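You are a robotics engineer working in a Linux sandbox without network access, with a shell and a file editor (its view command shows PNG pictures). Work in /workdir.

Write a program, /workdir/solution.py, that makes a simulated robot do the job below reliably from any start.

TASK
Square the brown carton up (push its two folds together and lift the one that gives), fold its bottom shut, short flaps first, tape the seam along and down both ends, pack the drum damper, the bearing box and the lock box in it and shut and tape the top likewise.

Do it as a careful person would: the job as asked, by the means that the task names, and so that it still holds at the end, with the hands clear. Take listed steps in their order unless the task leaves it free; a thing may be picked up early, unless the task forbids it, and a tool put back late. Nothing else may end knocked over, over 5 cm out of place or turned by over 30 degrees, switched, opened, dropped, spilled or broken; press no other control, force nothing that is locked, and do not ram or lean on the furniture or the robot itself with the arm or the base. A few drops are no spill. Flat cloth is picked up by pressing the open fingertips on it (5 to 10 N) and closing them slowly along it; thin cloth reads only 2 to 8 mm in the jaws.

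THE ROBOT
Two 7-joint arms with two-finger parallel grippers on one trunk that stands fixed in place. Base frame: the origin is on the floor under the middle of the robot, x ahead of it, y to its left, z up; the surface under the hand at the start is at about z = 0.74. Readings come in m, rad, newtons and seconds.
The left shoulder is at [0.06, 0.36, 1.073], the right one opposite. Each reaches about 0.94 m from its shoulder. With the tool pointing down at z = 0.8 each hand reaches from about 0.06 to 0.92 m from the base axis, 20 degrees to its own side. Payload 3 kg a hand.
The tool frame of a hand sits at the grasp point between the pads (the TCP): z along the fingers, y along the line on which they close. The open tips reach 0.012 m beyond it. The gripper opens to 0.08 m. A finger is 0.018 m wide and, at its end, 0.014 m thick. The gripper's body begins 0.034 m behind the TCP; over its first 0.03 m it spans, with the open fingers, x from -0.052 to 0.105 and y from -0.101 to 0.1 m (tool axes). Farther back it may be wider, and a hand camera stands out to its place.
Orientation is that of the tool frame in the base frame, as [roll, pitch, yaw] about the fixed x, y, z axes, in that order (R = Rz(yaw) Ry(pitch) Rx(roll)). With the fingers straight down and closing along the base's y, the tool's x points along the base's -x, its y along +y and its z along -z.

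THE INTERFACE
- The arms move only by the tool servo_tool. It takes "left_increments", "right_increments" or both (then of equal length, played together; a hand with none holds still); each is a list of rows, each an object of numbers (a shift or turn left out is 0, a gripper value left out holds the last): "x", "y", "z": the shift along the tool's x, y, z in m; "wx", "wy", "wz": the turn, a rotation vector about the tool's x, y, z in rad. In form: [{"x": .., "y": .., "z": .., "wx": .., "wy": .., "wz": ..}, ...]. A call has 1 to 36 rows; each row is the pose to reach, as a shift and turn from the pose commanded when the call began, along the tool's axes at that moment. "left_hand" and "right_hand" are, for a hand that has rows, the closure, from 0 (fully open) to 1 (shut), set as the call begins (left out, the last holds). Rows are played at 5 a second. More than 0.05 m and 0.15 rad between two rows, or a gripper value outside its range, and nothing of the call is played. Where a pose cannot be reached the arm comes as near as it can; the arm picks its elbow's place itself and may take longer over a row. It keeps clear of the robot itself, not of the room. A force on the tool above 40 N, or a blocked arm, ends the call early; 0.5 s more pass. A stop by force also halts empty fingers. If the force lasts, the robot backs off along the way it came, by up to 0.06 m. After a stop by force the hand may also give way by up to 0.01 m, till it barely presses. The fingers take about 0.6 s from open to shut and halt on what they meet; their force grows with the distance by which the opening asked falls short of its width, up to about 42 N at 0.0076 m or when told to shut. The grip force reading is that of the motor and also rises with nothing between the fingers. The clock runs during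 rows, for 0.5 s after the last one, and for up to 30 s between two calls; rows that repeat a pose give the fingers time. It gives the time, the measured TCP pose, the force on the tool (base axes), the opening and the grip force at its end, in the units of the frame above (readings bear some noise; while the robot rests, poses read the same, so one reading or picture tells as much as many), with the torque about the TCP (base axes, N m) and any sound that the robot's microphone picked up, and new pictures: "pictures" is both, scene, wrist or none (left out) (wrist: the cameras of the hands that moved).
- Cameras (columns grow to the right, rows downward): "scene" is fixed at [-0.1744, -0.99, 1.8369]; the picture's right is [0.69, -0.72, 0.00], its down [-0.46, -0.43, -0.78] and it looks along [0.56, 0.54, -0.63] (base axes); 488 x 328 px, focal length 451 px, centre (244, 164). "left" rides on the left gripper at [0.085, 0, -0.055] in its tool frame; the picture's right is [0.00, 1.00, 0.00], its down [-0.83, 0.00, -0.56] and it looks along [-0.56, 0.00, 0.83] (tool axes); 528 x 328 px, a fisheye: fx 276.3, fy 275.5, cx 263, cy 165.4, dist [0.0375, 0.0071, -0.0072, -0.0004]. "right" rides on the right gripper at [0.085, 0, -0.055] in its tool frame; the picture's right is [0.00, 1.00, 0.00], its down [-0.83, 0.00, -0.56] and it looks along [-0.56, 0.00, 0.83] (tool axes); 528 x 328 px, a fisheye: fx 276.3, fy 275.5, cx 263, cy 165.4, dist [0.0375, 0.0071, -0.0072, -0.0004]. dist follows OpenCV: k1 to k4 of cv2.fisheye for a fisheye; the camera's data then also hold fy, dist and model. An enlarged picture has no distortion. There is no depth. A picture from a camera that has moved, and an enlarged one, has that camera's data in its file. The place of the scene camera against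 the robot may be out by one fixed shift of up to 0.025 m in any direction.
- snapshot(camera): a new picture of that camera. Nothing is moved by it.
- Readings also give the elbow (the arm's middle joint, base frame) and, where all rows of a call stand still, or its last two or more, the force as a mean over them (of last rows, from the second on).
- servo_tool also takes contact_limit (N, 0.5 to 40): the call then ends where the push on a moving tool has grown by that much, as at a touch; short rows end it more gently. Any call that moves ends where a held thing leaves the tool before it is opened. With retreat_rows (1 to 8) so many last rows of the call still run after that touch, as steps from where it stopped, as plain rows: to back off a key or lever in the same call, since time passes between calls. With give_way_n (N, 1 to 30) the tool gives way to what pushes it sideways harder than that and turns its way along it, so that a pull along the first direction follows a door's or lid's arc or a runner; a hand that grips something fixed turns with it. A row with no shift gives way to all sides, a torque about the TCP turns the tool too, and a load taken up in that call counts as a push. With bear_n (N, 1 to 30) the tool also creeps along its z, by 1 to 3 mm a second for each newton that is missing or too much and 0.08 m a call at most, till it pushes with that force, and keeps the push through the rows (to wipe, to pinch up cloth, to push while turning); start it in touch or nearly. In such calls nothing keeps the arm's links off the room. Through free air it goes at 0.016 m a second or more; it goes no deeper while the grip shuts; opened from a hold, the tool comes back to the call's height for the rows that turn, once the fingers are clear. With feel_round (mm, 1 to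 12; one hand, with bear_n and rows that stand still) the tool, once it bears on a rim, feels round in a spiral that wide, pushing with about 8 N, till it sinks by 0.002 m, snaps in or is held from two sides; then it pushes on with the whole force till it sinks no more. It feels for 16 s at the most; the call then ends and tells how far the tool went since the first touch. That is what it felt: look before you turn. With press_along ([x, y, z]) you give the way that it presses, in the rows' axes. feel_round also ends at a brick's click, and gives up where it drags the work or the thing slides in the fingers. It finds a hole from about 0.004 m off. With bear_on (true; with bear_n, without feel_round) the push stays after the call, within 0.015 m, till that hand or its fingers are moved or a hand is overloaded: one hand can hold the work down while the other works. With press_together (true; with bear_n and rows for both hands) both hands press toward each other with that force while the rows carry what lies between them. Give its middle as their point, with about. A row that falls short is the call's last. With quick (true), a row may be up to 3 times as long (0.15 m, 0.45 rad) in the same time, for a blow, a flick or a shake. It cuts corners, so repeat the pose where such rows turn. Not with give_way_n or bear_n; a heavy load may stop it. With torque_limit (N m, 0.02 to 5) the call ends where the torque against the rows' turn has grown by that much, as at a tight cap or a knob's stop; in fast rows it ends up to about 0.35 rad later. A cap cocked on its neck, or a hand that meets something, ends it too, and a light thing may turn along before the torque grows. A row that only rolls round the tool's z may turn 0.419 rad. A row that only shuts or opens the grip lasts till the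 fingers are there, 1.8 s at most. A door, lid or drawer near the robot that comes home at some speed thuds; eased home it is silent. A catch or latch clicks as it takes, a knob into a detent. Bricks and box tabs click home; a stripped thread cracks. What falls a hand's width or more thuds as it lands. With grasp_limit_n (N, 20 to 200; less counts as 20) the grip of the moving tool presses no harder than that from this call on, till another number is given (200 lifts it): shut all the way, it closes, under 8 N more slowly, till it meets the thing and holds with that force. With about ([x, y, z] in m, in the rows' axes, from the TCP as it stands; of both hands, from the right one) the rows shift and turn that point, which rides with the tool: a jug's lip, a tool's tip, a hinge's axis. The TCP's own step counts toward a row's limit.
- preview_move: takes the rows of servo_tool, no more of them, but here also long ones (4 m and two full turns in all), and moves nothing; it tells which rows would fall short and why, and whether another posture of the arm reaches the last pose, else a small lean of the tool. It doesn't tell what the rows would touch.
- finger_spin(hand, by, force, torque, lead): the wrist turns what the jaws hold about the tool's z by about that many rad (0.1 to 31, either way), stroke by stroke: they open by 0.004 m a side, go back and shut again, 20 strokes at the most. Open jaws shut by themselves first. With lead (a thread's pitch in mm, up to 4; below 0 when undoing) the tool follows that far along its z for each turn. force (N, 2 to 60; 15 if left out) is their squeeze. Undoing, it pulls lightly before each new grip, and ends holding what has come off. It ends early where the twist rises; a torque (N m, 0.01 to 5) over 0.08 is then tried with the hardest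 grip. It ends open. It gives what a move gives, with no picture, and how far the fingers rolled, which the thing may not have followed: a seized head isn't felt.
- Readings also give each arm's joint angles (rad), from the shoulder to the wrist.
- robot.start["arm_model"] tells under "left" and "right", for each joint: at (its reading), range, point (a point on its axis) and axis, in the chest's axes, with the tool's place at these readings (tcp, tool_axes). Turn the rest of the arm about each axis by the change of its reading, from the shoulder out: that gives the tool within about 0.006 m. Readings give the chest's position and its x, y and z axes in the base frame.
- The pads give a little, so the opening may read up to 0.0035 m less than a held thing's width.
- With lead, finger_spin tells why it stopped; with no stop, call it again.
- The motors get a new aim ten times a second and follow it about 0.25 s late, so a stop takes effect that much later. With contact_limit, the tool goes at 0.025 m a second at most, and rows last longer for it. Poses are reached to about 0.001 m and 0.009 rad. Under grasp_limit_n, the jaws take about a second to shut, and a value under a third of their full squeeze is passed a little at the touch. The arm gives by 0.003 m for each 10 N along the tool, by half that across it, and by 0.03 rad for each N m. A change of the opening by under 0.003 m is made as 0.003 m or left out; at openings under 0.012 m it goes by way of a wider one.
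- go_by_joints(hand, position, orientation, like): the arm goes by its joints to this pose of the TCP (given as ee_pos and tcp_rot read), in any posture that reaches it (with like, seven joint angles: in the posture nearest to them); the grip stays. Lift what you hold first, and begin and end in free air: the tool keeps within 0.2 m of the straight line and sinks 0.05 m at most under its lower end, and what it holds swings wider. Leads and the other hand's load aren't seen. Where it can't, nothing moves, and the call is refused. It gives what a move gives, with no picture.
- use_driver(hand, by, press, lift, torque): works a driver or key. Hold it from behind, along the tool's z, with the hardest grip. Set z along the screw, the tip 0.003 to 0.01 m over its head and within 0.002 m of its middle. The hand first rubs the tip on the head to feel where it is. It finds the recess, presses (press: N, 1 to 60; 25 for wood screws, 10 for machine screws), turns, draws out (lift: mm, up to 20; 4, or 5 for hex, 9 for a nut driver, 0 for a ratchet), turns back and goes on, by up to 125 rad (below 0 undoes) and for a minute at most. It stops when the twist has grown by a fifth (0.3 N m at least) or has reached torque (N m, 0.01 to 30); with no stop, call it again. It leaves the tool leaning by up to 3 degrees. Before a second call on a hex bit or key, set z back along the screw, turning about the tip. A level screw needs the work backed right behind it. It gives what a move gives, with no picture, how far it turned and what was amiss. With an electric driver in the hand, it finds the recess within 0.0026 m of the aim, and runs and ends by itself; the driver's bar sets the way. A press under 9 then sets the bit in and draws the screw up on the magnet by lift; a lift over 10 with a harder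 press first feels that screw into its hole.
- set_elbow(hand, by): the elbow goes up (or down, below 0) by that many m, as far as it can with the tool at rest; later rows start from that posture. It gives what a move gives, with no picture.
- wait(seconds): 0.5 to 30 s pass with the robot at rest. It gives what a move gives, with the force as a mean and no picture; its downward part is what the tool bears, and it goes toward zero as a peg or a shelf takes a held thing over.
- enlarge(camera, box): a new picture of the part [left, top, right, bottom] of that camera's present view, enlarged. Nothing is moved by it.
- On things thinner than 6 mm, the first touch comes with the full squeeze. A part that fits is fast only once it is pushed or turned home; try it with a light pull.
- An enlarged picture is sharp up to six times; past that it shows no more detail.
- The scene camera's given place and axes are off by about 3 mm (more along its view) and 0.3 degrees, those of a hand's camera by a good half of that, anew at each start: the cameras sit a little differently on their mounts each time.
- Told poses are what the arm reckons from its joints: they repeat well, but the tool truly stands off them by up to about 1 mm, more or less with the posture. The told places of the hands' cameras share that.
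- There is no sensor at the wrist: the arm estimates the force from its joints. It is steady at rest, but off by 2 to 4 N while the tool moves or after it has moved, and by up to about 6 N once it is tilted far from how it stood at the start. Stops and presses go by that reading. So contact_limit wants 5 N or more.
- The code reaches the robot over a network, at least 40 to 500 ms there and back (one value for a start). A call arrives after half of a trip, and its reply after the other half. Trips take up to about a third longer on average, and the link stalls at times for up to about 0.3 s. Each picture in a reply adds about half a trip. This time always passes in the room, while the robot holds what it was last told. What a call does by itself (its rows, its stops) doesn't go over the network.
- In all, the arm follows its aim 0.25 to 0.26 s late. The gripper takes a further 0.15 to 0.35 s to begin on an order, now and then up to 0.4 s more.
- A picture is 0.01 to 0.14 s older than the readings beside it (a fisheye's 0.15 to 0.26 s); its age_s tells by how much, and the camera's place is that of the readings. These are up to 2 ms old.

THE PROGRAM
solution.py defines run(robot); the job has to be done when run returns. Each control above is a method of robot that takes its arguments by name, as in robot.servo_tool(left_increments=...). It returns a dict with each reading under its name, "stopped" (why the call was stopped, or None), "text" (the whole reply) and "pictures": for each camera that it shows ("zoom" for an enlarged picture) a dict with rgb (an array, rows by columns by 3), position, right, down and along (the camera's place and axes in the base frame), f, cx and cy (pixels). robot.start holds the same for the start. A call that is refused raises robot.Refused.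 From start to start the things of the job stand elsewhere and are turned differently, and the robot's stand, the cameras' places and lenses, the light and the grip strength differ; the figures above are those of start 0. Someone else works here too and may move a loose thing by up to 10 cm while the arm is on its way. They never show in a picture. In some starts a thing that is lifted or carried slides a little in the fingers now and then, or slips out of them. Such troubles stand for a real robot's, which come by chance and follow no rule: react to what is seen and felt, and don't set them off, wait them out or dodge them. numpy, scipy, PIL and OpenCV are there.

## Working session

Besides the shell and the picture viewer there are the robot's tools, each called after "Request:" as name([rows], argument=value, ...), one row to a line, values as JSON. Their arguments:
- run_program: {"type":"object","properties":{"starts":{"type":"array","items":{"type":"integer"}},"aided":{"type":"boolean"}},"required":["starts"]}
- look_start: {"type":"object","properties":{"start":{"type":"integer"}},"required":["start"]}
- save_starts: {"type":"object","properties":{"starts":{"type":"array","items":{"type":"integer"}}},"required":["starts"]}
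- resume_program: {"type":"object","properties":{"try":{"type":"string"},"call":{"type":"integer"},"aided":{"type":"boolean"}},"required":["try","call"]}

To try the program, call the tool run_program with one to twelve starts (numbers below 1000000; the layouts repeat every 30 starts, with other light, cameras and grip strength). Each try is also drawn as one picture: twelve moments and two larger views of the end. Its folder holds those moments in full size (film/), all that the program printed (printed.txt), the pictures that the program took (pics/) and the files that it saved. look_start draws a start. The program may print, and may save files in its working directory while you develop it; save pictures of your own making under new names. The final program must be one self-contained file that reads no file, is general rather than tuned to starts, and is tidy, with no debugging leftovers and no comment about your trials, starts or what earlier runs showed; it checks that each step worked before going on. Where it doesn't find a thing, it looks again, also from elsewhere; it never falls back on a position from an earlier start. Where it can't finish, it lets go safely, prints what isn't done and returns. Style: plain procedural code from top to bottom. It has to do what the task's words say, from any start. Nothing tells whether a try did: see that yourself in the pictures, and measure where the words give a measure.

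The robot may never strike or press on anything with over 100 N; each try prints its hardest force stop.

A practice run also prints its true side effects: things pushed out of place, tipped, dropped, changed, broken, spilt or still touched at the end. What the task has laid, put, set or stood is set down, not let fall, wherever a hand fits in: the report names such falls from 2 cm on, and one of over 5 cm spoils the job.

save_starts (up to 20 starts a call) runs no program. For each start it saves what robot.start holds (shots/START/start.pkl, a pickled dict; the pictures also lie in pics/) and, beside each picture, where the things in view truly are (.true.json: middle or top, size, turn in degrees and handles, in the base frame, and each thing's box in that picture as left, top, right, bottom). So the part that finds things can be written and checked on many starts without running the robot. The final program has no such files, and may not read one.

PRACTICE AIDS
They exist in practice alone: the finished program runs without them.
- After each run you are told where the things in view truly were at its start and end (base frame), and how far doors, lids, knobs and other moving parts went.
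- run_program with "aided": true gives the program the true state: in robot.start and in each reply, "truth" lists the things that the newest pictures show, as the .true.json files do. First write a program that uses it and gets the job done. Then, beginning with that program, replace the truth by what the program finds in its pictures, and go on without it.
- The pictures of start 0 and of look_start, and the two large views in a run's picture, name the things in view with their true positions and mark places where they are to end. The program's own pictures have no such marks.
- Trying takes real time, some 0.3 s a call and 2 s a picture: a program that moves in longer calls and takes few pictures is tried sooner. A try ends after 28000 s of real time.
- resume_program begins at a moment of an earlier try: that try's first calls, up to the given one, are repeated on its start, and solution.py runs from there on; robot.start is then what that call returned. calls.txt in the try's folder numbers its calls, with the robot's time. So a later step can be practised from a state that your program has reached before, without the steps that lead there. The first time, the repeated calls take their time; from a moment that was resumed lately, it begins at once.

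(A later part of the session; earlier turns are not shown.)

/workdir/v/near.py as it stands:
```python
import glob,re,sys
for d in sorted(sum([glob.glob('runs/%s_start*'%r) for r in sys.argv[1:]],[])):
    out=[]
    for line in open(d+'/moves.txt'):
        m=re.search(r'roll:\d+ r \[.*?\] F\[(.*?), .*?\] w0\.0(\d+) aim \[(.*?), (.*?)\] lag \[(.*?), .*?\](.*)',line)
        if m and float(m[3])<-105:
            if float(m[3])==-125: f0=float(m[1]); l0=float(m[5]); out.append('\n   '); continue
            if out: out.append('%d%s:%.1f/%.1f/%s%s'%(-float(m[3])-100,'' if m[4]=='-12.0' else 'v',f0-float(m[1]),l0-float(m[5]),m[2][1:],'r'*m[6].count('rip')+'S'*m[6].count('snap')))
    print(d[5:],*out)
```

Request:
run_program(starts=[73,76,60,74,77,78,79,61], aided=true)

```text
start 73: the program ran to its end; ended at 726 s after 376 calls; force stops 0; side effects: drum damper was let fall 3 cm into its place; bearing box was let fall 4 cm into its place; picture: runs/062_start73/film.png
truly, at the start (base frame, m): brown carton middle [0.744, -0.11, 0.742], turned -96.0 degrees; drum damper middle [0.643, 0.064, 0.753], turned -1.0 degrees; brown carton inside top [0.7, -0.105, 0.818], turned -96.0 degrees; bearing box middle [0.621, 0.185, 0.752], turned -97.0 degrees; lock box middle [0.758, 0.219, 0.759], turned 8.0 degrees; brown carton back bottom flap middle [0.639, -0.25, 0.751], turned to 0.0 degrees (shut 90.0, open 0.0); brown carton back wall middle [0.728, -0.259, 0.751], turned to 178.0 degrees (shut 90.0, open 0.0); brown carton front bottom flap middle [0.656, -0.101, 0.742], turned to 0.0 degrees (shut 90.0, open 0.0); brown carton left bottom flap middle [0.663, -0.071, 0.748], turned to 0.0 degrees (shut 90.0, open 0.0); brown carton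 left wall middle [0.747, -0.08, 0.748], turned to 2.0 degrees (shut 90.0, open 0.0); brown carton back top flap middle [0.816, -0.269, 0.751], turned to 0.0 degrees (shut 90.0, open 0.0); brown carton front top flap middle [0.832, -0.12, 0.742], turned to 0.0 degrees (shut 90.0, open 0.0); brown carton left top flap middle [0.832, -0.089, 0.748], turned to 0.0 degrees (shut 90.0, open 0.0)
truly, at the end (base frame, m): brown carton middle [0.66, -0.003, 0.792], turned -2.0 degrees; brown carton front top flap middle [0.659, -0.041, 0.843], turned to 90.2 degrees (shut 90.0, open 0.0); brown carton back top flap middle [0.66, -0.118, 0.843], turned to 90.0 degrees (shut 90.0, open 0.0); brown carton left top flap middle [0.591, -0.076, 0.839], turned to 89.9 degrees (shut 90.0, open 0.0); brown carton back wall middle [0.659, -0.156, 0.792], turned to 91.6 degrees (shut 90.0, open 0.0); brown carton right top flap middle [0.728, -0.083, 0.839], turned to 89.9 degrees (shut 90.0, open 0.0); brown carton left wall middle [0.552, -0.076, 0.792], turned to 88.4 degrees (shut 90.0, open 0.0); brown carton right wall middle [0.766, -0.083, 0.792], turned to 88.4 degrees (shut 90.0, open 0.0)
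truly, parts that move: brown carton back bottom flap turns from 90 (shut) to 0 (open) degrees: 0 at the start, -0.3 to 90.1 on the way, 90 at the end; brown carton back wall turns from 90 (shut) to 0 (open) degrees: 178 at the start, 45 to 178 on the way, 91.6 at the end; brown carton front bottom flap turns from 90 (shut) to 0 (open) degrees: 0 at the start, 0 to 90.3 on the way, 90 at the end; brown carton left bottom flap turns from 90 (shut) to 0 (open) degrees: 0 at the start, 0 to 117.3 on the way, 89.7 at the end; brown carton left wall turns from 90 (shut) to 0 (open) degrees: 2 at the start, 2 to 135 on the way, 88.4 at the end; brown carton back top flap turns from 90 (shut) to 0 (open) degrees: 0 at the start, -131.1 to 90.3 on the way, 90 at the end; brown carton front top flap turns from 90 (shut) to 0 (open) degrees: 0 at the start, -131.6 to 90.3 on the way, 90.2 at the end; brown carton left top flap turns from 90 (shut) to 0 (open) degrees: 0 at the start, 0 to 90 on the way, 89.9 at the end
The carton is packed and taped at the bottom and the top.

start 76: the program ran to its end; ended at 801 s after 398 calls; force stops 0; side effects: drum damper was let fall 3 cm into its place; bearing box was let fall 3 cm into its place; lock box was let fall 2 cm into its place; picture: runs/062_start76/film.png
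truly, at the start (base frame, m): brown carton middle [0.654, -0.086, 0.742], turned -76.0 degrees; drum damper middle [0.75, 0.08, 0.753], turned 11.0 degrees; brown carton inside top [0.61, -0.097, 0.818], turned -76.0 degrees; bearing box middle [0.649, 0.2, 0.752], turned -95.0 degrees; lock box middle [0.752, 0.232, 0.759], turned -30.0 degrees; brown carton back bottom flap middle [0.603, -0.253, 0.751], turned to 0.0 degrees (shut 90.0, open 0.0); brown carton back wall middle [0.69, -0.232, 0.751], turned to 178.0 degrees (shut 90.0, open 0.0); brown carton front bottom flap middle [0.567, -0.107, 0.742], turned to 0.0 degrees (shut 90.0, open 0.0); brown carton back top flap middle [0.776, -0.21, 0.751], turned to 0.0 degrees (shut 90.0, open 0.0); brown carton left bottom flap middle [0.564, -0.077, 0.748], turned to 0.0 degrees (shut 90.0, open 0.0); brown carton left wall middle [0.646, -0.057, 0.748], turned to 2.0 degrees (shut 90.0, open 0.0); brown carton front top flap middle [0.74, -0.065, 0.742], turned to 0.0 degrees (shut 90.0, open 0.0); brown carton left top flap middle [0.729, -0.036, 0.748], turned to 0.0 degrees (shut 90.0, open 0.0)
truly, at the end (base frame, m): brown carton middle [0.656, -0.003, 0.792], turned 0.0 degrees; brown carton back top flap middle [0.658, -0.119, 0.843], turned to 89.8 degrees (shut 90.0, open 0.0); brown carton front top flap middle [0.656, -0.041, 0.843], turned to 90.2 degrees (shut 90.0, open 0.0); brown carton left top flap middle [0.588, -0.079, 0.839], turned to 89.9 degrees (shut 90.0, open 0.0); brown carton back wall middle [0.658, -0.157, 0.792], turned to 91.0 degrees (shut 90.0, open 0.0); brown carton right top flap middle [0.726, -0.081, 0.839], turned to 89.9 degrees (shut 90.0, open 0.0); brown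 carton left wall middle [0.55, -0.08, 0.792], turned to 89.0 degrees (shut 90.0, open 0.0)
truly, parts that move: brown carton back bottom flap turns from 90 (shut) to 0 (open) degrees: 0 at the start, -0.1 to 90.2 on the way, 90 at the end; brown carton back wall turns from 90 (shut) to 0 (open) degrees: 178 at the start, 45.2 to 178 on the way, 91 at the end; brown carton front bottom flap turns from 90 (shut) to 0 (open) degrees: 0 at the start, 0 to 90.3 on the way, 90 at the end; brown carton back top flap turns from 90 (shut) to 0 (open) degrees: 0 at the start, -133.5 to 90.2 on the way, 89.8 at the end; brown carton left bottom flap turns from 90 (shut) to 0 (open) degrees: 0 at the start, 0 to 118 on the way, 89.7 at the end; brown carton left wall turns from 90 (shut) to 0 (open) degrees: 2 at the start, 2 to 134.8 on the way, 89 at the end; brown carton front top flap turns from 90 (shut) to 0 (open) degrees: 0 at the start, -129.3 to 90.3 on the way, 90.2 at the end; brown carton left top flap turns from 90 (shut) to 0 (open) degrees: 0 at the start, 0 to 90 on the way, 89.9 at the end
The carton is packed and taped at the bottom and the top.

start 60: the program ran to its end; ended at 683 s after 362 calls; force stops 0; side effects: drum damper was let fall 3 cm into its place; bearing box was let fall 3 cm into its place; picture: runs/062_start60/film.png
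truly, at the start (base frame, m): brown carton middle [0.751, -0.132, 0.742], turned -108.0 degrees; drum damper middle [0.657, 0.074, 0.753], turned 12.0 degrees; brown carton inside top [0.709, -0.118, 0.818], turned -108.0 degrees; bearing box middle [0.701, 0.172, 0.752], turned -73.0 degrees; lock box middle [0.859, 0.174, 0.759], turned 8.0 degrees; brown carton back bottom flap middle [0.62, -0.246, 0.751], turned to 0.0 degrees (shut 90.0, open 0.0); brown carton back wall middle [0.704, -0.274, 0.751], turned to 178.0 degrees (shut 90.0, open 0.0); brown carton front bottom flap middle [0.667, -0.104, 0.742], turned to 0.0 degrees (shut 90.0, open 0.0); brown carton left bottom flap middle [0.68, -0.077, 0.748], turned to 0.0 degrees (shut 90.0, open 0.0); brown carton left wall middle [0.76, -0.103, 0.748], turned to 2.0 degrees (shut 90.0, open 0.0); brown carton back top flap middle [0.789, -0.302, 0.751], turned to 0.0 degrees (shut 90.0, open 0.0); brown carton front top flap middle [0.835, -0.159, 0.742], turned to 0.0 degrees (shut 90.0, open 0.0); brown carton left top flap middle [0.841, -0.129, 0.748], turned to 0.0 degrees (shut 90.0, open 0.0)
truly, at the end (base frame, m): brown carton middle [0.653, -0.005, 0.792], turned -1.0 degrees; brown carton front top flap middle [0.653, -0.043, 0.843], turned to 90.2 degrees (shut 90.0, open 0.0); brown carton back top flap middle [0.657, -0.12, 0.843], turned to 90.1 degrees (shut 90.0, open 0.0); brown carton left top flap middle [0.586, -0.08, 0.839], turned to 89.9 degrees (shut 90.0, open 0.0); brown carton back wall middle [0.657, -0.159, 0.792], turned to 92.0 degrees (shut 90.0, open 0.0); brown carton right top flap middle [0.724, -0.084, 0.839], turned to 89.9 degrees (shut 90.0, open 0.0);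 brown carton left wall middle [0.548, -0.081, 0.792], turned to 88.0 degrees (shut 90.0, open 0.0); brown carton right wall middle [0.762, -0.083, 0.792], turned to 88.0 degrees (shut 90.0, open 0.0)
truly, parts that move: brown carton back bottom flap turns from 90 (shut) to 0 (open) degrees: 0 at the start, 0 to 90.3 on the way, 90 at the end; brown carton back wall turns from 90 (shut) to 0 (open) degrees: 178 at the start, 45 to 178 on the way, 92 at the end; brown carton front bottom flap turns from 90 (shut) to 0 (open) degrees: 0 at the start, 0 to 90.3 on the way, 90 at the end; brown carton left bottom flap turns from 90 (shut) to 0 (open) degrees: 0 at the start, 0 to 118.5 on the way, 89.7 at the end; brown carton left wall turns from 90 (shut) to 0 (open) degrees: 2 at the start, 2 to 135 on the way, 88 at the end; brown carton back top flap turns from 90 (shut) to 0 (open) degrees: 0 at the start, -127.9 to 90.3 on the way, 90.1 at the end; brown carton front top flap turns from 90 (shut) to 0 (open) degrees: 0 at the start, -133 to 90.3 on the way, 90.2 at the end; brown carton left top flap turns from 90 (shut) to 0 (open) degrees: 0 at the start, 0 to 90 on the way, 89.9 at the end
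The carton is packed and taped at the bottom and the top.

start 74: the program ran to its end; ended at 830 s after 361 calls; force stops 0; side effects: drum damper was let fall 2 cm into its place; bearing box was let fall 4 cm into its place; picture: runs/062_start74/film.png
truly, at the start (base frame, m): brown carton middle [0.676, -0.137, 0.742], turned -78.0 degrees; drum damper middle [0.716, 0.013, 0.753], turned -2.0 degrees; brown carton inside top [0.633, -0.146, 0.818], turned -78.0 degrees; bearing box middle [0.657, 0.199, 0.752], turned -57.0 degrees; lock box middle [0.818, 0.191, 0.759], turned -10.0 degrees; brown carton back bottom flap middle [0.621, -0.302, 0.751], turned to 0.0 degrees (shut 90.0, open 0.0); brown carton right bottom flap middle [0.631, -0.331, 0.744], turned to -0.0 degrees (shut 90.0, open 0.0); brown carton back wall middle [0.708, -0.283, 0.751], turned to 178.0 degrees (shut 90.0, open 0.0); brown carton right wall middle [0.714, -0.313, 0.744], turned to 2.0 degrees (shut 90.0, open 0.0); brown carton front bottom flap middle [0.589, -0.155, 0.742], turned to 0.0 degrees (shut 90.0, open 0.0); brown carton left bottom flap middle [0.587, -0.125, 0.748], turned to 0.0 degrees (shut 90.0, open 0.0); brown carton back top flap middle [0.795, -0.264, 0.751], turned to 0.0 degrees (shut 90.0, open 0.0); brown carton left wall middle [0.67, -0.107, 0.748], turned to 2.0 degrees (shut 90.0, open 0.0); brown carton right top flap middle [0.797, -0.295, 0.744], turned to -0.0 degrees (shut 90.0, open 0.0); brown carton front top flap middle [0.763, -0.118, 0.742], turned to 0.0 degrees (shut 90.0, open 0.0); brown carton left top flap middle [0.753, -0.089, 0.748], turned to 0.0 degrees (shut 90.0, open 0.0)
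truly, at the end (base frame, m): brown carton middle [0.658, -0.006, 0.792], turned -4.0 degrees; brown carton back top flap middle [0.654, -0.122, 0.843], turned to 89.9 degrees (shut 90.0, open 0.0); brown carton front top flap middle [0.655, -0.044, 0.843], turned to 90.2 degrees (shut 90.0, open 0.0); brown carton left top flap middle [0.586, -0.076, 0.839], turned to 89.9 degrees (shut 90.0, open 0.0); brown carton back wall middle [0.651, -0.16, 0.792], turned to 92.1 degrees (shut 90.0, open 0.0); brown carton right top flap middle [0.723, -0.089, 0.839], turned to 89.9 degrees (shut 90.0, open 0.0); brown carton left wall middle [0.548, -0.075, 0.792], turned to 87.9 degrees (shut 90.0, open 0.0); brown carton right wall middle [0.761, -0.091, 0.792], turned to 87.9 degrees (shut 90.0, open 0.0)
truly, parts that move: brown carton back bottom flap turns from 90 (shut) to 0 (open) degrees: 0 at the start, -0.1 to 90.2 on the way, 90 at the end; brown carton right bottom flap turns from 90 (shut) to 0 (open) degrees: -0 at the start, -0 to 118.8 on the way, 89.7 at the end; brown carton back wall turns from 90 (shut) to 0 (open) degrees: 178 at the start, 45 to 178 on the way, 92.1 at the end; brown carton right wall turns from 90 (shut) to 0 (open) degrees: 2 at the start, 2 to 135 on the way, 87.9 at the end; brown carton front bottom flap turns from 90 (shut) to 0 (open) degrees: 0 at the start, 0 to 90.3 on the way, 90 at the end; brown carton left bottom flap turns from 90 (shut) to 0 (open) degrees: 0 at the start, 0 to 118.3 on the way, 89.7 at the end; brown carton back top flap turns from 90 (shut) to 0 (open) degrees: 0 at the start, -130.1 to 90.3 on the way, 89.9 at the end; brown carton left wall turns from 90 (shut) to 0 (open) degrees: 2 at the start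, 2 to 135 on the way, 87.9 at the end
The carton is packed and taped at the bottom and the top.

start 77: the program ran to its end; ended at 861 s after 434 calls; force stops 0; side effects: drum damper was let fall 2 cm into its place; bearing box was let fall 3 cm into its place; lock box was let fall 2 cm into its place; picture: runs/062_start77/film.png
truly, at the start (base frame, m): brown carton middle [0.719, -0.174, 0.742], turned -78.0 degrees; drum damper middle [0.754, 0.09, 0.753], turned 17.0 degrees; brown carton inside top [0.675, -0.184, 0.818], turned -78.0 degrees; bearing box middle [0.707, 0.2, 0.752], turned -97.0 degrees; lock box middle [0.886, 0.179, 0.759], turned -8.0 degrees; brown carton front bottom flap middle [0.632, -0.193, 0.742], turned to 0.0 degrees (shut 90.0, open 0.0); brown carton back bottom flap middle [0.664, -0.34, 0.751], turned to 0.0 degrees (shut 90.0, open 0.0); brown carton left bottom flap middle [0.629, -0.163, 0.748], turned to 0.0 degrees (shut 90.0, open 0.0); brown carton left wall middle [0.712, -0.145, 0.748], turned to 2.0 degrees (shut 90.0, open 0.0); brown carton back wall middle [0.751, -0.321, 0.751], turned to 178.0 degrees (shut 90.0, open 0.0); brown carton left top flap middle [0.795, -0.127, 0.748], turned to 0.0 degrees (shut 90.0, open 0.0); brown carton front top flap middle [0.806, -0.155, 0.742], turned to 0.0 degrees (shut 90.0, open 0.0); brown carton back top flap middle [0.838, -0.302, 0.751], turned to 0.0 degrees (shut 90.0, open 0.0); red tape gun middle [0.735, -0.541, 0.769], turned 3.0 degrees
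truly, at the end (base frame, m): brown carton middle [0.657, -0.003, 0.792], turned -4.0 degrees; brown carton front top flap middle [0.654, -0.041, 0.843], turned to 90.0 degrees (shut 90.0, open 0.0); brown carton back top flap middle [0.654, -0.119, 0.843], turned to 89.8 degrees (shut 90.0, open 0.0); brown carton left top flap middle [0.585, -0.073, 0.839], turned to 89.7 degrees (shut 90.0, open 0.0); brown carton back wall middle [0.651, -0.157, 0.792], turned to 92.3 degrees (shut 90.0, open 0.0); brown carton right top flap middle [0.722, -0.086, 0.839], turned to 89.7 degrees (shut 90.0, open 0.0); brown carton left wall middle [0.547, -0.072, 0.792], turned to 87.7 degrees (shut 90.0, open 0.0); brown carton right wall middle [0.76, -0.088, 0.792], turned to 87.7 degrees (shut 90.0, open 0.0)
truly, parts that move: brown carton front bottom flap turns from 90 (shut) to 0 (open) degrees: 0 at the start, 0 to 90.2 on the way, 90 at the end; brown carton back bottom flap turns from 90 (shut) to 0 (open) degrees: 0 at the start, -0.2 to 90 on the way, 90 at the end; brown carton left bottom flap turns from 90 (shut) to 0 (open) degrees: 0 at the start, 0 to 118 on the way, 89.7 at the end; brown carton left wall turns from 90 (shut) to 0 (open) degrees: 2 at the start, 2 to 135 on the way, 87.7 at the end; brown carton back wall turns from 90 (shut) to 0 (open) degrees: 178 at the start, 45 to 178 on the way, 92.3 at the end; brown carton left top flap turns from 90 (shut) to 0 (open) degrees: 0 at the start, 0 to 90 on the way, 89.7 at the end; brown carton front top flap turns from 90 (shut) to 0 (open) degrees: 0 at the start, -131.5 to 90.3 on the way, 90 at the end; brown carton back top flap turns from 90 (shut) to 0 (open) degrees: 0 at the start, -132.3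 to 90.3 on the way, 89.8 at the end
Taping the top anew: the strip broke on the way.
The carton is packed and taped at the bottom and the top.

start 78: the program ran to its end; ended at 949 s after 447 calls; force stops 0; side effects: drum damper was let fall 2 cm into its place; bearing box was let fall 4 cm into its place; lock box was let fall 2 cm into its place; picture: runs/062_start78/film.png
truly, at the start (base frame, m): brown carton middle [0.71, -0.168, 0.742], turned -97.0 degrees; drum damper middle [0.752, 0.07, 0.753], turned -37.0 degrees; brown carton inside top [0.666, -0.162, 0.818], turned -97.0 degrees; bearing box middle [0.597, 0.061, 0.752], turned -100.0 degrees; lock box middle [0.749, 0.206, 0.759], turned -23.0 degrees; brown carton back bottom flap middle [0.602, -0.305, 0.751], turned to 0.0 degrees (shut 90.0, open 0.0); brown carton right bottom flap middle [0.602, -0.335, 0.744], turned to -0.0 degrees (shut 90.0, open 0.0); brown carton back wall middle [0.69, -0.316, 0.751], turned to 178.0 degrees (shut 90.0, open 0.0); brown carton front bottom flap middle [0.622, -0.156, 0.742], turned to 0.0 degrees (shut 90.0, open 0.0); brown carton left bottom flap middle [0.63, -0.127, 0.748], turned to 0.0 degrees (shut 90.0, open 0.0); brown carton right wall middle [0.686, -0.346, 0.744], turned to 2.0 degrees (shut 90.0, open 0.0); brown carton left wall middle [0.714, -0.138, 0.748], turned to 2.0 degrees (shut 90.0, open 0.0); brown carton back top flap middle [0.778, -0.328, 0.751], turned to 0.0 degrees (shut 90.0, open 0.0); brown carton right top flap middle [0.771, -0.357, 0.744], turned to -0.0 degrees (shut 90.0, open 0.0); brown carton front top flap middle [0.798, -0.179, 0.742], turned to 0.0 degrees (shut 90.0,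 open 0.0); brown carton left top flap middle [0.798, -0.149, 0.748], turned to 0.0 degrees (shut 90.0, open 0.0)
truly, at the end (base frame, m): brown carton middle [0.655, -0.004, 0.792], turned -1.0 degrees; brown carton back top flap middle [0.652, -0.119, 0.843], turned to 90.0 degrees (shut 90.0, open 0.0); brown carton front top flap middle [0.654, -0.042, 0.843], turned to 90.2 degrees (shut 90.0, open 0.0); brown carton left top flap middle [0.585, -0.079, 0.839], turned to 89.9 degrees (shut 90.0, open 0.0); brown carton back wall middle [0.652, -0.157, 0.792], turned to 90.1 degrees (shut 90.0, open 0.0); brown carton right top flap middle [0.722, -0.082, 0.839], turned to 89.9 degrees (shut 90.0, open 0.0); brown carton left wall middle [0.546, -0.078, 0.792], turned to 89.9 degrees (shut 90.0, open 0.0); brown carton right wall middle [0.76, -0.083, 0.792], turned to 89.9 degrees (shut 90.0, open 0.0)
truly, parts that move: brown carton back bottom flap turns from 90 (shut) to 0 (open) degrees: 0 at the start, -0.3 to 90.3 on the way, 90 at the end; brown carton right bottom flap turns from 90 (shut) to 0 (open) degrees: -0 at the start, -0 to 118.5 on the way, 89.7 at the end; brown carton back wall turns from 90 (shut) to 0 (open) degrees: 178 at the start, 45 to 178 on the way, 90.1 at the end; brown carton front bottom flap turns from 90 (shut) to 0 (open) degrees: 0 at the start, 0 to 90.3 on the way, 90 at the end; brown carton left bottom flap turns from 90 (shut) to 0 (open) degrees: 0 at the start, 0 to 118.2 on the way, 89.7 at the end; brown carton right wall turns from 90 (shut) to 0 (open) degrees: 2 at the start, 2 to 135 on the way, 89.9 at the end; brown carton left wall turns from 90 (shut) to 0 (open) degrees: 2 at the start, 2 to 135 on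 the way, 89.9 at the end; brown carton back top flap turns from 90 (shut) to 0 (open) degrees: 0 at the start, -131.1 to 90.3 on the way, 90 at the end
Taping the bottom anew: a hand was held up (it fell short).
The carton is packed and taped at the bottom and the top.

start 79: the program ran to its end; ended at 796 s after 384 calls; force stops 0; side effects: drum damper was let fall 2 cm into its place; lock box was let fall 2 cm into its place; picture: runs/062_start79/film.png
truly, at the start (base frame, m): brown carton middle [0.653, -0.235, 0.742], turned -64.0 degrees; drum damper middle [0.67, -0.067, 0.753], turned 6.0 degrees; brown carton inside top [0.612, -0.254, 0.818], turned -64.0 degrees; bearing box middle [0.657, 0.088, 0.752], turned -50.0 degrees; lock box middle [0.87, -0.051, 0.759], turned -1.0 degrees; brown carton back bottom flap middle [0.638, -0.408, 0.751], turned to 0.0 degrees (shut 90.0, open 0.0); brown carton front bottom flap middle [0.573, -0.273, 0.742], turned to 0.0 degrees (shut 90.0, open 0.0); brown carton left bottom flap middle [0.563, -0.245, 0.748], turned to 0.0 degrees (shut 90.0, open 0.0); brown carton back wall middle [0.718, -0.369, 0.751], turned to 178.0 degrees (shut 90.0, open 0.0); brown carton left wall middle [0.639, -0.207, 0.748], turned to 2.0 degrees (shut 90.0, open 0.0); brown carton back top flap middle [0.798, -0.33, 0.751], turned to 0.0 degrees (shut 90.0, open 0.0); brown carton left top flap middle [0.716, -0.17, 0.748], turned to 0.0 degrees (shut 90.0, open 0.0); brown carton front top flap middle [0.732, -0.196, 0.742], turned to 0.0 degrees (shut 90.0, open 0.0)
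truly, at the end (base frame, m): brown carton middle [0.656, -0.008, 0.792], turned -3.0 degrees; brown carton back top flap middle [0.655, -0.123, 0.843], turned to 90.0 degrees (shut 90.0, open 0.0); brown carton front top flap middle [0.654, -0.046, 0.843], turned to 90.2 degrees (shut 90.0, open 0.0); brown carton left top flap middle [0.586, -0.08, 0.839], turned to 89.9 degrees (shut 90.0, open 0.0); brown carton back wall middle [0.654, -0.161, 0.792], turned to 92.1 degrees (shut 90.0, open 0.0); brown carton right top flap middle [0.723, -0.089, 0.839], turned to 89.9 degrees (shut 90.0, open 0.0); brown carton left wall middle [0.548, -0.08, 0.792], turned to 87.9 degrees (shut 90.0, open 0.0); brown carton right wall middle [0.761, -0.09, 0.792], turned to 87.9 degrees (shut 90.0, open 0.0)
truly, parts that move: brown carton back bottom flap turns from 90 (shut) to 0 (open) degrees: 0 at the start, -0.3 to 90.3 on the way, 90 at the end; brown carton front bottom flap turns from 90 (shut) to 0 (open) degrees: 0 at the start, 0 to 90.3 on the way, 90 at the end; brown carton left bottom flap turns from 90 (shut) to 0 (open) degrees: 0 at the start, 0 to 117.5 on the way, 89.7 at the end; brown carton back wall turns from 90 (shut) to 0 (open) degrees: 178 at the start, 45.7 to 178 on the way, 92.1 at the end; brown carton left wall turns from 90 (shut) to 0 (open) degrees: 2 at the start, 2 to 134.3 on the way, 87.9 at the end; brown carton back top flap turns from 90 (shut) to 0 (open) degrees: 0 at the start, -129.3 to 90.2 on the way, 90 at the end; brown carton left top flap turns from 90 (shut) to 0 (open) degrees: 0 at the start, 0 to 90 on the way, 89.9 at the end; brown carton front top flap turns from 90 (shut) to 0 (open) degrees: 0 at the start,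 -132.7 to 90.3 on the way, 90.2 at the end
The carton is packed and taped at the bottom and the top.

start 61: the program ran to its end; ended at 1511 s after 736 calls; force stops 0; side effects: none; picture: runs/062_start61/film.png
truly, at the start (base frame, m): drum damper middle [0.715, 0.014, 0.753], turned -8.0 degrees; brown carton inside top [0.702, -0.159, 0.818], turned -121.0 degrees; bearing box middle [0.693, 0.201, 0.752], turned -69.0 degrees; lock box middle [0.84, 0.207, 0.759], turned -35.0 degrees; brown carton right bottom flap middle [0.575, -0.293, 0.744], turned to -0.0 degrees (shut 90.0, open 0.0); brown carton back bottom flap middle [0.587, -0.265, 0.751], turned to 0.0 degrees (shut 90.0, open 0.0); brown carton right wall middle [0.648, -0.337, 0.744], turned to 2.0 degrees (shut 90.0, open 0.0); brown carton back wall middle [0.663, -0.311, 0.751], turned to 178.0 degrees (shut 90.0, open 0.0); brown carton right top flap middle [0.721, -0.38, 0.744], turned to -0.0 degrees (shut 90.0, open 0.0); brown carton back top flap middle [0.74, -0.356, 0.751], turned to 0.0 degrees (shut 90.0, open 0.0); brown carton front bottom flap middle [0.664, -0.137, 0.742], turned to 0.0 degrees (shut 90.0, open 0.0); brown carton left bottom flap middle [0.683, -0.113, 0.748], turned to 0.0 degrees (shut 90.0, open 0.0); brown carton left wall middle [0.756, -0.156, 0.748], turned to 2.0 degrees (shut 90.0, open 0.0); red tape gun middle [0.752, -0.517, 0.769], turned -8.0 degrees; brown carton front top flap middle [0.816, -0.228, 0.742], turned to 0.0 degrees (shut 90.0, open 0.0); brown carton left top flap middle [0.828, -0.2, 0.748], turned to 0.0 degrees (shut 90.0, open 0.0)
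truly, at the end (base frame, m): brown carton middle [0.66, -0.006, 0.866], turned -178.0 degrees; drum damper middle [0.69, 0.311, 0.753], turned 0.0 degrees; brown carton inside top [0.662, -0.083, 0.911], turned -178.0 degrees; bearing box middle [0.688, 0.22, 0.752], turned 90.0 degrees; lock box middle [0.723, 0.401, 0.759], turned 0.0 degrees; brown carton right bottom flap middle [0.591, -0.086, 0.913], turned to 89.8 degrees (shut 90.0, open 0.0); brown carton back bottom flap middle [0.657, -0.121, 0.917], turned to 89.6 degrees (shut 90.0, open 0.0); brown carton front bottom flap middle [0.661, -0.044, 0.917], turned to 90.1 degrees (shut 90.0, open 0.0); brown carton right wall middle [0.552, -0.086, 0.866], turned to 87.5 degrees (shut 90.0, open 0.0); brown carton left bottom flap middle [0.728, -0.079, 0.913], turned to 89.8 degrees (shut 90.0, open 0.0); brown carton back wall middle [0.658, -0.16, 0.866], turned to 92.5 degrees (shut 90.0, open 0.0); brown carton right top flap middle [0.552, -0.086, 0.782], turned to -0.0 degrees (shut 90.0, open 0.0); brown carton left wall middle [0.766, -0.08, 0.866], turned to 87.5 degrees (shut 90.0, open 0.0); brown carton back top flap middle [0.658, -0.159, 0.778], turned to 1.2 degrees (shut 90.0, open 0.0); brown carton front top flap middle [0.66, -0.006, 0.778], turned to 0.7 degrees (shut 90.0, open 0.0); brown carton left top flap middle [0.766, -0.08, 0.782], turned to 0.0 degrees (shut 90.0, open 0.0)
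truly, parts that move: brown carton right bottom flap turns from 90 (shut) to 0 (open) degrees: -0 at the start, -0 to 119.6 on the way, 89.8 at the end; brown carton back bottom flap turns from 90 (shut) to 0 (open) degrees: 0 at the start, 0 to 90.3 on the way, 89.6 at the end; brown carton right wall turns from 90 (shut) to 0 (open) degrees: 2 at the start, 2 to 135 on the way, 87.5 at the end; brown carton back wall turns from 90 (shut) to 0 (open) degrees: 178 at the start, 45 to 178 on the way, 92.5 at the end; brown carton right top flap turns from 90 (shut) to 0 (open) degrees: -0 at the start, -0 to -0 on the way, -0 at the end; brown carton back top flap turns from 90 (shut) to 0 (open) degrees: 0 at the start, 0 to 5.2 on the way, 1.2 at the end; brown carton front bottom flap turns from 90 (shut) to 0 (open) degrees: 0 at the start, 0 to 90.3 on the way, 90.1 at the end; brown carton left bottom flap turns from 90 (shut) to 0 (open) degrees: 0 at the start, 0 to 118.1 on the way, 89.8 at the end
Taping the bottom anew: the strip broke on the way.
Taping the bottom anew: the strip broke on the way.
Stopped: the tape does not hold the bottom shut. Not done: taping the bottom; turning the carton upright; spreading the top flaps; packing the drum damper; packing the bearing box; packing the lock box; folding the top shut; taping the top.
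```

```bash
cd /workdir; ls; grep "tape #" runs/062_start61/seen.txt; python3 v/near.py 062 | tail -60
```

```text
aid.py
brief.sh
dbg.py
e0.txt
e1.py
e1.txt
e10.py
e11.py
e12.py
e13.py
e14.py
e15.py
e16.py
e17.py
e18.py
e19.py
e2.py
e3.py
e4.py
e5.py
e6.py
e7.py
e8.py
e9.py
ev.py
evp.py
fake.py
final_v1.py
gun.py
kin.py
lib.py
m.png
mk.sh
mk2.sh
mk3.py
mkx.py
mont.py
ov.py
p1_base.py
p2_old.py
p2_see.py
p3_job.py
p3_job_047.py
p3_job_048b.py
pics
runs
shots
solution.py
start0
t1.py
t2.py
v
vis.py
x1.py
x2.py
x3.py
x4.py
   tape #284 False ............................ ###############............. 
   tape #376 False ............................ ###############............. 
   tape #465 False ............................ ###############............. 
   tape #555 False #........................... ###############............. 
   tape #720 False #........................... ##############.............. 
062_start60 
    21:-2.5/0.5/18 19:0.3/0.8/18 17:1.7/2.1/21 15:3.3/2.8/21r 13:2.9/2.4/24 11:3.4/3.2/24r 18v:3.2/2.7/28r 17v:1.8/3.1/28 18v:0.6/0.0/28S 
    21:3.4/1.8/18 19:6.1/3.2/21r 18v:5.0/2.8/24r 17v:5.0/2.9/24rS 18v:0.9/-0.1/24S
062_start61 
    21:1.6/0.1/21 19:1.2/0.1/21 17:0.4/0.7/21 15:1.4/0.2/21 13:1.4/0.0/21 11:0.6/-0.2/21 9:1.7/0.4/21 7:4.3/1.4/21 18v:4.2/1.1/26 
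    21:0.4/0.1/21 19:0.4/-0.1/21 17:-0.5/0.3/21 15:-0.4/0.4/21 13:-2.2/0.3/21 11:-0.2/1.3/21 9:1.1/1.7/21 7:2.8/2.1/23 18v:1.2/1.8/29 17v:2.1/2.1/29 18v:0.6/-0.8/31 17v:4.9/2.3/31S 
    21:0.0/-0.6/21 19:0.0/-0.5/21 17:0.2/-0.3/21 15:-0.5/0.2/21 13:0.4/0.0/21 11:0.9/-0.2/21 9:0.8/-0.2/21 7:0.3/0.3/21 18v:2.9/1.8/22 17v:3.1/1.6/23 18v:0.7/-1.2/26S 
    21:-0.8/-0.2/21 19:-0.4/-0.5/21 17:0.8/-0.4/21 15:0.8/-0.4/21 13:0.6/-0.3/21 11:2.5/0.5/21 9:3.7/1.1/21 7:3.9/1.1/23 18v:3.1/1.3/29 17v:2.8/0.9/31 18v:-0.6/-1.1/31S 
    21:0.9/-0.4/21 19:0.6/-0.2/21 17:0.6/-0.3/21 15:0.9/-0.3/21 13:1.2/0.1/21 11:-0.5/-0.4/21 9:-0.8/-0.1/21 7:0.0/0.6/21 18v:1.6/1.3/23 17v:1.4/1.0/23 18v:0.9/-1.3/25S 
    21:1.0/-0.3/21 19:1.2/-0.2/21 17:1.2/-0.2/21 15:3.1/-0.2/21 13:4.4/0.4/21 11:3.6/0.6/22 9:5.1/0.6/25 7:4.6/1.1/26 18v:2.6/0.8/34 
    21:0.5/-1.0/21 19:1.2/-0.9/21 17:1.0/-1.0/21 15:1.9/-0.7/21 13:1.8/-0.8/21 11:1.0/-0.9/21 9:0.7/-0.4/21 7:2.8/0.1/21 18v:2.5/1.2/23 17v:3.0/1.7/25 18v:2.1/-0.9/26S
062_start73 
    21:2.6/-0.2/20 19:1.7/-0.1/20 17:1.7/0.1/20 15:3.8/1.5/20 13:6.4/2.3/20r 11:7.2/3.5/20 18v:3.5/3.4/20r 17v:4.5/3.8/20 18v:2.9/1.8/20S 
    21:4.9/2.6/20r 19:5.7/3.8/20 18v:7.8/4.2/20rr 17v:7.3/4.5/20rS 18v:5.1/2.4/20S
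062_start74 
    21:0.7/0.9/18 19:4.7/1.6/18r 17:6.3/2.5/18 15:5.8/3.2/18 18v:5.9/3.3/18r 17v:4.6/3.6/18r 18v:3.0/1.6/18S 
    21:0.6/0.9/18 19:2.5/2.5/18 17:6.2/3.8/18r 18v:4.7/4.4/18rr 17v:5.6/5.0/18rS 18v:5.0/3.6/18S
062_start76 
    21:0.0/0.0/18 19:-0.4/0.0/18 17:0.6/1.1/18 15:2.1/2.2/18 13:2.3/2.4/22r 11:2.2/2.9/26r 9:2.1/2.6/29 18v:1.0/2.6/33r 17v:2.2/2.2/33 18v:1.6/0.8/33S 
    21:0.2/0.1/18 19:0.4/0.2/18 17:3.3/1.5/18 15:4.2/2.9/18r 13:4.9/2.9/22 11:5.2/3.2/26r 18v:3.3/2.9/29r 17v:4.0/3.1/29rS 18v:3.0/0.9/29S
062_start77 
    21:1.9/0.3/20 19:2.2/-0.3/20 17:1.0/0.3/20 15:0.8/0.0/20 13:2.3/0.6/20 11:2.7/1.5/20 9:3.1/1.6/20r 7:3.6/1.6/24 18v:3.6/2.0/32r 17v:3.5/2.0/32 18v:-0.3/-0.8/32S 
    21:1.4/0.4/20 19:4.0/1.4/20 17:4.8/1.4/20r 15:4.7/1.8/24 13:4.0/2.1/28r 11:5.0/2.7/32 18v:4.0/1.5/36r 
    21:-0.5/0.3/20 19:-0.9/0.8/20 17:-0.5/0.8/20 15:1.9/2.0/20 13:2.4/2.5/20r 11:2.6/2.4/24 9:2.5/2.4/28r 7:2.6/2.6/32 18v:3.6/2.9/32r 17v:5.1/3.3/32rS 18v:4.0/0.7/32S
062_start78 
    21:0.3/0.1/18 19:0.9/0.5/18 17:3.8/1.7/18 15:5.8/3.0/20r 18v:5.8/3.7/21rr 17v:5.6/3.6/23 18v:0.3/0.4/23S 
    21:1.7/1.5/18 19:4.4/2.3/20r 17:5.3/2.8/21 15:5.1/3.9/23 18v:5.1/3.5/25rr 17v:4.7/3.6/27rS 18v:2.3/1.1/28S
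062_start79 
    21:-0.9/0.1/20 19:0.2/0.3/20 17:-0.3/0.7/20 15:2.5/2.2/20 13:3.8/2.8/20r 11:3.6/3.2/20 18v:3.0/3.0/23rr 17v:4.0/3.3/23 18v:3.2/0.8/23S 
    21:4.1/1.1/20 19:5.9/2.2/20r 17:5.9/2.3/20 15:6.3/2.8/23 13:6.0/2.9/26r 11:7.4/3.0/29 18v:5.4/3.1/32r 17v:5.0/3.2/32rS 18v:3.3/1.3/32S
```

```bash
cd /workdir; wc -l p1_base.py p2_see.py p3_job.py; cat p1_base.py
```

```text
  264 p1_base.py
  277 p2_see.py
  883 p3_job.py
 1424 total
"""Square up a flat carton, shut and tape its bottom, pack three parts, shut and tape its top.

Lengths are in m and angles in degrees. Poses are 4 x 4 matrices in the base frame.
"""
import re
from contextlib import suppress
from types import SimpleNamespace

import cv2
import numpy as np
from scipy.spatial.transform import Rotation

X, Y, Z = np.eye(3)
HANDS = ("left", "right")
SIDE = {"left": 1, "right": -1}
TABLE = 0.74

# The carton: inner length and width, wall height, flap length, board thickness.
LENGTH, WIDTH, WALL, FLAP, BOARD = 0.21, 0.15, 0.101, 0.076, 0.0035

DAMPER, BEARING, LOCK = "drum damper", "bearing box", "lock box"
PARTS = {DAMPER: (0.166, 0.026, 0.027), BEARING: (0.056, 0.056, 0.024), LOCK: (0.09, 0.05, 0.038)}

# The tape gun's frame lies on the table under its middle, x toward its roller.
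GUN_HANDLE = 0.022
GUN_GRIP = np.array([-0.041, -0.017, 0.029])
GUN_ROLLER = np.array([0.141, -0.0505, 0.029])

S = SimpleNamespace()  # the robot, its last reply, the commanded poses and what has been seen


class NotDone(Exception):
    """A step could not be finished."""


def must(worked, trouble):
    if not worked:
        raise NotDone(trouble)


# ---------------------------------------------------------------- geometry

def unit(v):
    return np.asarray(v, float) / np.linalg.norm(v)


def sin(angle):
    return np.sin(np.radians(angle))


def cos(angle):
    return np.cos(np.radians(angle))


def wrap(angle, period=360):
    return (angle + period / 2) % period - period / 2


def bearing_of(v):
    return np.degrees(np.arctan2(v[1], v[0]))


def rot(axis, angle):
    return Rotation.from_rotvec(unit(axis) * np.radians(angle)).as_matrix()


def pose(place=(0, 0, 0), axes=np.eye(3)):
    T = np.eye(4)
    T[:3, :3], T[:3, 3] = axes, place
    return T


def on_table(x, y, yaw=0):
    return pose([x, y, TABLE], rot(Z, yaw))


def inv(T):
    return pose(-T[:3, :3].T @ T[:3, 3], T[:3, :3].T)


def at(T, points):
    return np.asarray(points, float) @ T[:3, :3].T + T[:3, 3]


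def shifted(T, shift):
    return pose(T[:3, 3] + shift, T[:3, :3])


def raised(T, height):
    return shifted(T, Z * height)


def turn_between(A, B):
    return Rotation.from_matrix(A[:3, :3].T @ B[:3, :3]).as_rotvec()


def apart(A, B):
    return np.linalg.norm(A[:3, 3] - B[:3, 3]), np.degrees(np.linalg.norm(turn_between(A, B)))


def blend(A, B, s):
    turn = Rotation.from_rotvec(s * turn_between(A, B)).as_matrix()
    return pose(A[:3, 3] + s * (B[:3, 3] - A[:3, 3]), A[:3, :3] @ turn)


def corners(low, high):
    return np.array([(x, y, z) for x in (low[0], high[0]) for y in (low[1], high[1]) for z in (low[2], high[2])])


def downward(heading, tilt=0):
    """Tool axes with the fingers down, the camera toward heading and the wrist leaning away from it by tilt."""
    return rot(Z, heading) @ rot(Y, -tilt) @ np.diag([1.0, -1.0, -1.0])


def fingertip(place, axes, edge):
    """The tool pose that puts a fingertip edge at place: +1 is the camera's side, -1 the other."""
    return pose(place, axes) @ pose([-0.008 * edge, 0, -0.012])


def shoulder(hand):
    return np.array([0.06, 0.36 * SIDE[hand], 1.073])


def azimuth(hand, T):
    return bearing_of(at(T, [0, 0, -0.21]) - shoulder(hand))


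def wrist_roll(hand, T):
    """About how far the last joint is turned at T; it has room from -209 to 119."""
    x, y = T[:3, 0], T[:3, 1]
    return wrap(SIDE[hand] * (bearing_of([x[0] - y[1], x[1] + y[0]]) - azimuth(hand, T)) - 135) - 45


def heading_of(hand, T):
    """The camera's heading, counted within the range that the wrist can roll through."""
    return azimuth(hand, T) + SIDE[hand] * (wrist_roll(hand, T) + 180)


def in_reach(hand, T, stretch=0.695):
    """Whether the arm gets to T with room left in its wrist and no more stretch than that from shoulder to wrist."""
    x, y, z = at(inv(T), shoulder(hand))
    out = (at(T, [0, 0, -0.21]) - shoulder(hand))[:2]
    lean = np.degrees(np.arcsin(T[:2, 2] @ unit(out)))
    return np.hypot(np.hypot(x, y) - 0.088, z + 0.21) < stretch and -190 < wrist_roll(hand, T) < 90 and lean < 150 * np.linalg.norm(out) - 46


# ---------------------------------------------------------------- moving

def reading(hand, name):
    return np.array(S.reply[f"{hand}_{name}"])


def measured(hand):
    return pose(reading(hand, "ee_pos"), Rotation.from_euler("xyz", reading(hand, "tcp_rot")).as_matrix())


def jaws(hand):
    return float(reading(hand, "gripper_width"))


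def row_to(start, T):
    values = [*at(inv(start), T[:3, 3]), *turn_between(start, T)]
    return dict(zip(("x", "y", "z", "wx", "wy", "wz"), map(float, values)))


def rows_through(ways, step, turn):
    """Poses at most step and turn apart that take each hand through its way, all hands in time with each other."""
    legs = max(map(len, ways.values()))
    ways = {hand: [S.aim[hand]] + way + [way[-1]] * (legs - len(way)) for hand, way in ways.items()}
    rows = []
    for i in range(legs):
        count = max(1, int(np.ceil(max(np.max(np.divide(apart(way[i], way[i + 1]), (step, turn))) for way in ways.values()))))
        rows += [{hand: blend(way[i], way[i + 1], (k + 1) / count) for hand, way in ways.items()} for k in range(count)]
    return rows


def play(rows, options):
    """Play the rows in one call. Returns whether all hands got to the last one."""
    increments = {f"{hand}_increments": [row_to(S.aim[hand], row[hand]) for row in rows] for hand in rows[0]}
    S.reply = S.robot.servo_tool(**increments, **options)
    S.sounds += re.findall(r"\b(?:rip|snap)\b", S.reply["text"])
    arrived = not S.reply["stopped"]
    for hand, T in rows[-1].items():
        distance, angle = apart(T, measured(hand))
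        short = distance > 0.005 + 0.0006 * np.linalg.norm(reading(hand, "contact_force")) or angle > 5
        S.aim[hand] = measured(hand) if S.reply["stopped"] or short else T
        arrived = arrived and not short
    return arrived


def move(left=None, right=None, step=0.04, turn=8.0, rest=0, opening=None, **options):
    """Take the hands through their poses together. Returns whether they went all the way.

    A single row at which the arms would come too near each other is left out.
    """
    ways = {hand: way if isinstance(way, list) else [way] for hand, way in zip(HANDS, (left, right)) if way is not None}
    for hand, width in (opening or {}).items():
        ways.setdefault(hand, [S.aim[hand]])
        options[f"{hand}_hand"] = float(np.clip(1 - width / 0.08, 0, 1))
    rows, left_out, S.sounds = rows_through(ways, step, turn), 0, []
    rows += rows[-1:] * rest
    while rows:
        if play(rows[:36], options):
            rows = rows[36:]
            continue
        near = re.search(r"row (\d+): the arm would meet", S.reply["text"])
        if not near or left_out == 3:
            return False
        rows, left_out = rows[int(near[1]):] or rows[-1:], left_out + 1
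        rows = rows_through({hand: [row[hand] for row in rows] for hand in ways}, 0.045, 8.2)
    return True


def go(left=None, right=None, **options):
    must(move(left, right, **options), f"a hand was held up ({S.reply['stopped'] or 'it fell short'})")


def set_jaws(hand, width):
    move(opening={hand: width}, rest=4)
    return jaws(hand)


def way_to(hand, T, start=None):
    """Poses on a straight line to T that roll the wrist round the side where it has room."""
    start = S.aim[hand] if start is None else start
    first, last = heading_of(hand, start), heading_of(hand, T)
    A, B = start @ pose(axes=rot(Z, first)), T @ pose(axes=rot(Z, last))
    return [blend(A, B, s) @ pose(axes=rot(Z, -first - s * (last - first))) for s in np.linspace(0, 1, 7)[1:]]


def travel(left=None, right=None, **options):
    """Take the hands through free air; an arm that runs out of room in a joint changes its posture and goes on."""
    goals = {hand: T for hand, T in zip(HANDS, (left, right)) if T is not None}
    if not move(**{hand: way_to(hand, T) for hand, T in goals.items()}, **options):
        must(not S.reply["stopped"], f"a hand was held up ({S.reply['stopped']})")
        straighten(goals)
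        go(**{hand: way_to(hand, T) for hand, T in goals.items()}, **options)


def lift_to(height, hands=HANDS):
    """Draw the hands straight up, if they are lower."""
    ways = {hand: raised(S.aim[hand], height - S.aim[hand][2, 3]) for hand in hands if S.aim[hand][2, 3] < height - 0.005}
    if ways:
        move(**ways)


def back_off():
    """Draw both hands back from whatever they bear on, and up."""
    move(*(raised(S.aim[hand] @ pose([0, 0, -0.04]), 0.03) for hand in HANDS))
    lift_to(1.05)


def straighten(hands=HANDS):
    """Bring the arms back to their plain posture, in which all joints have room. The hands must be in free air."""
    for hand in hands:
        joints, T = reading(hand, "joint angles"), S.aim[hand]
        if abs(joints[2]) > 0.35 or abs(joints[4]) > 1.6:
            plain = np.radians([-SIDE[hand] * azimuth(hand, T), 20, 0, 105, 0, 55, wrist_roll(hand, T)])
            with suppress(S.robot.Refused):
                S.reply = S.robot.go_by_joints(hand=hand, position=T[:3, 3].tolist(), like=plain.tolist(),
                                               orientation=Rotation.from_matrix(T[:3, :3]).as_euler("xyz").tolist())
                S.aim[hand] = measured(hand)
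```

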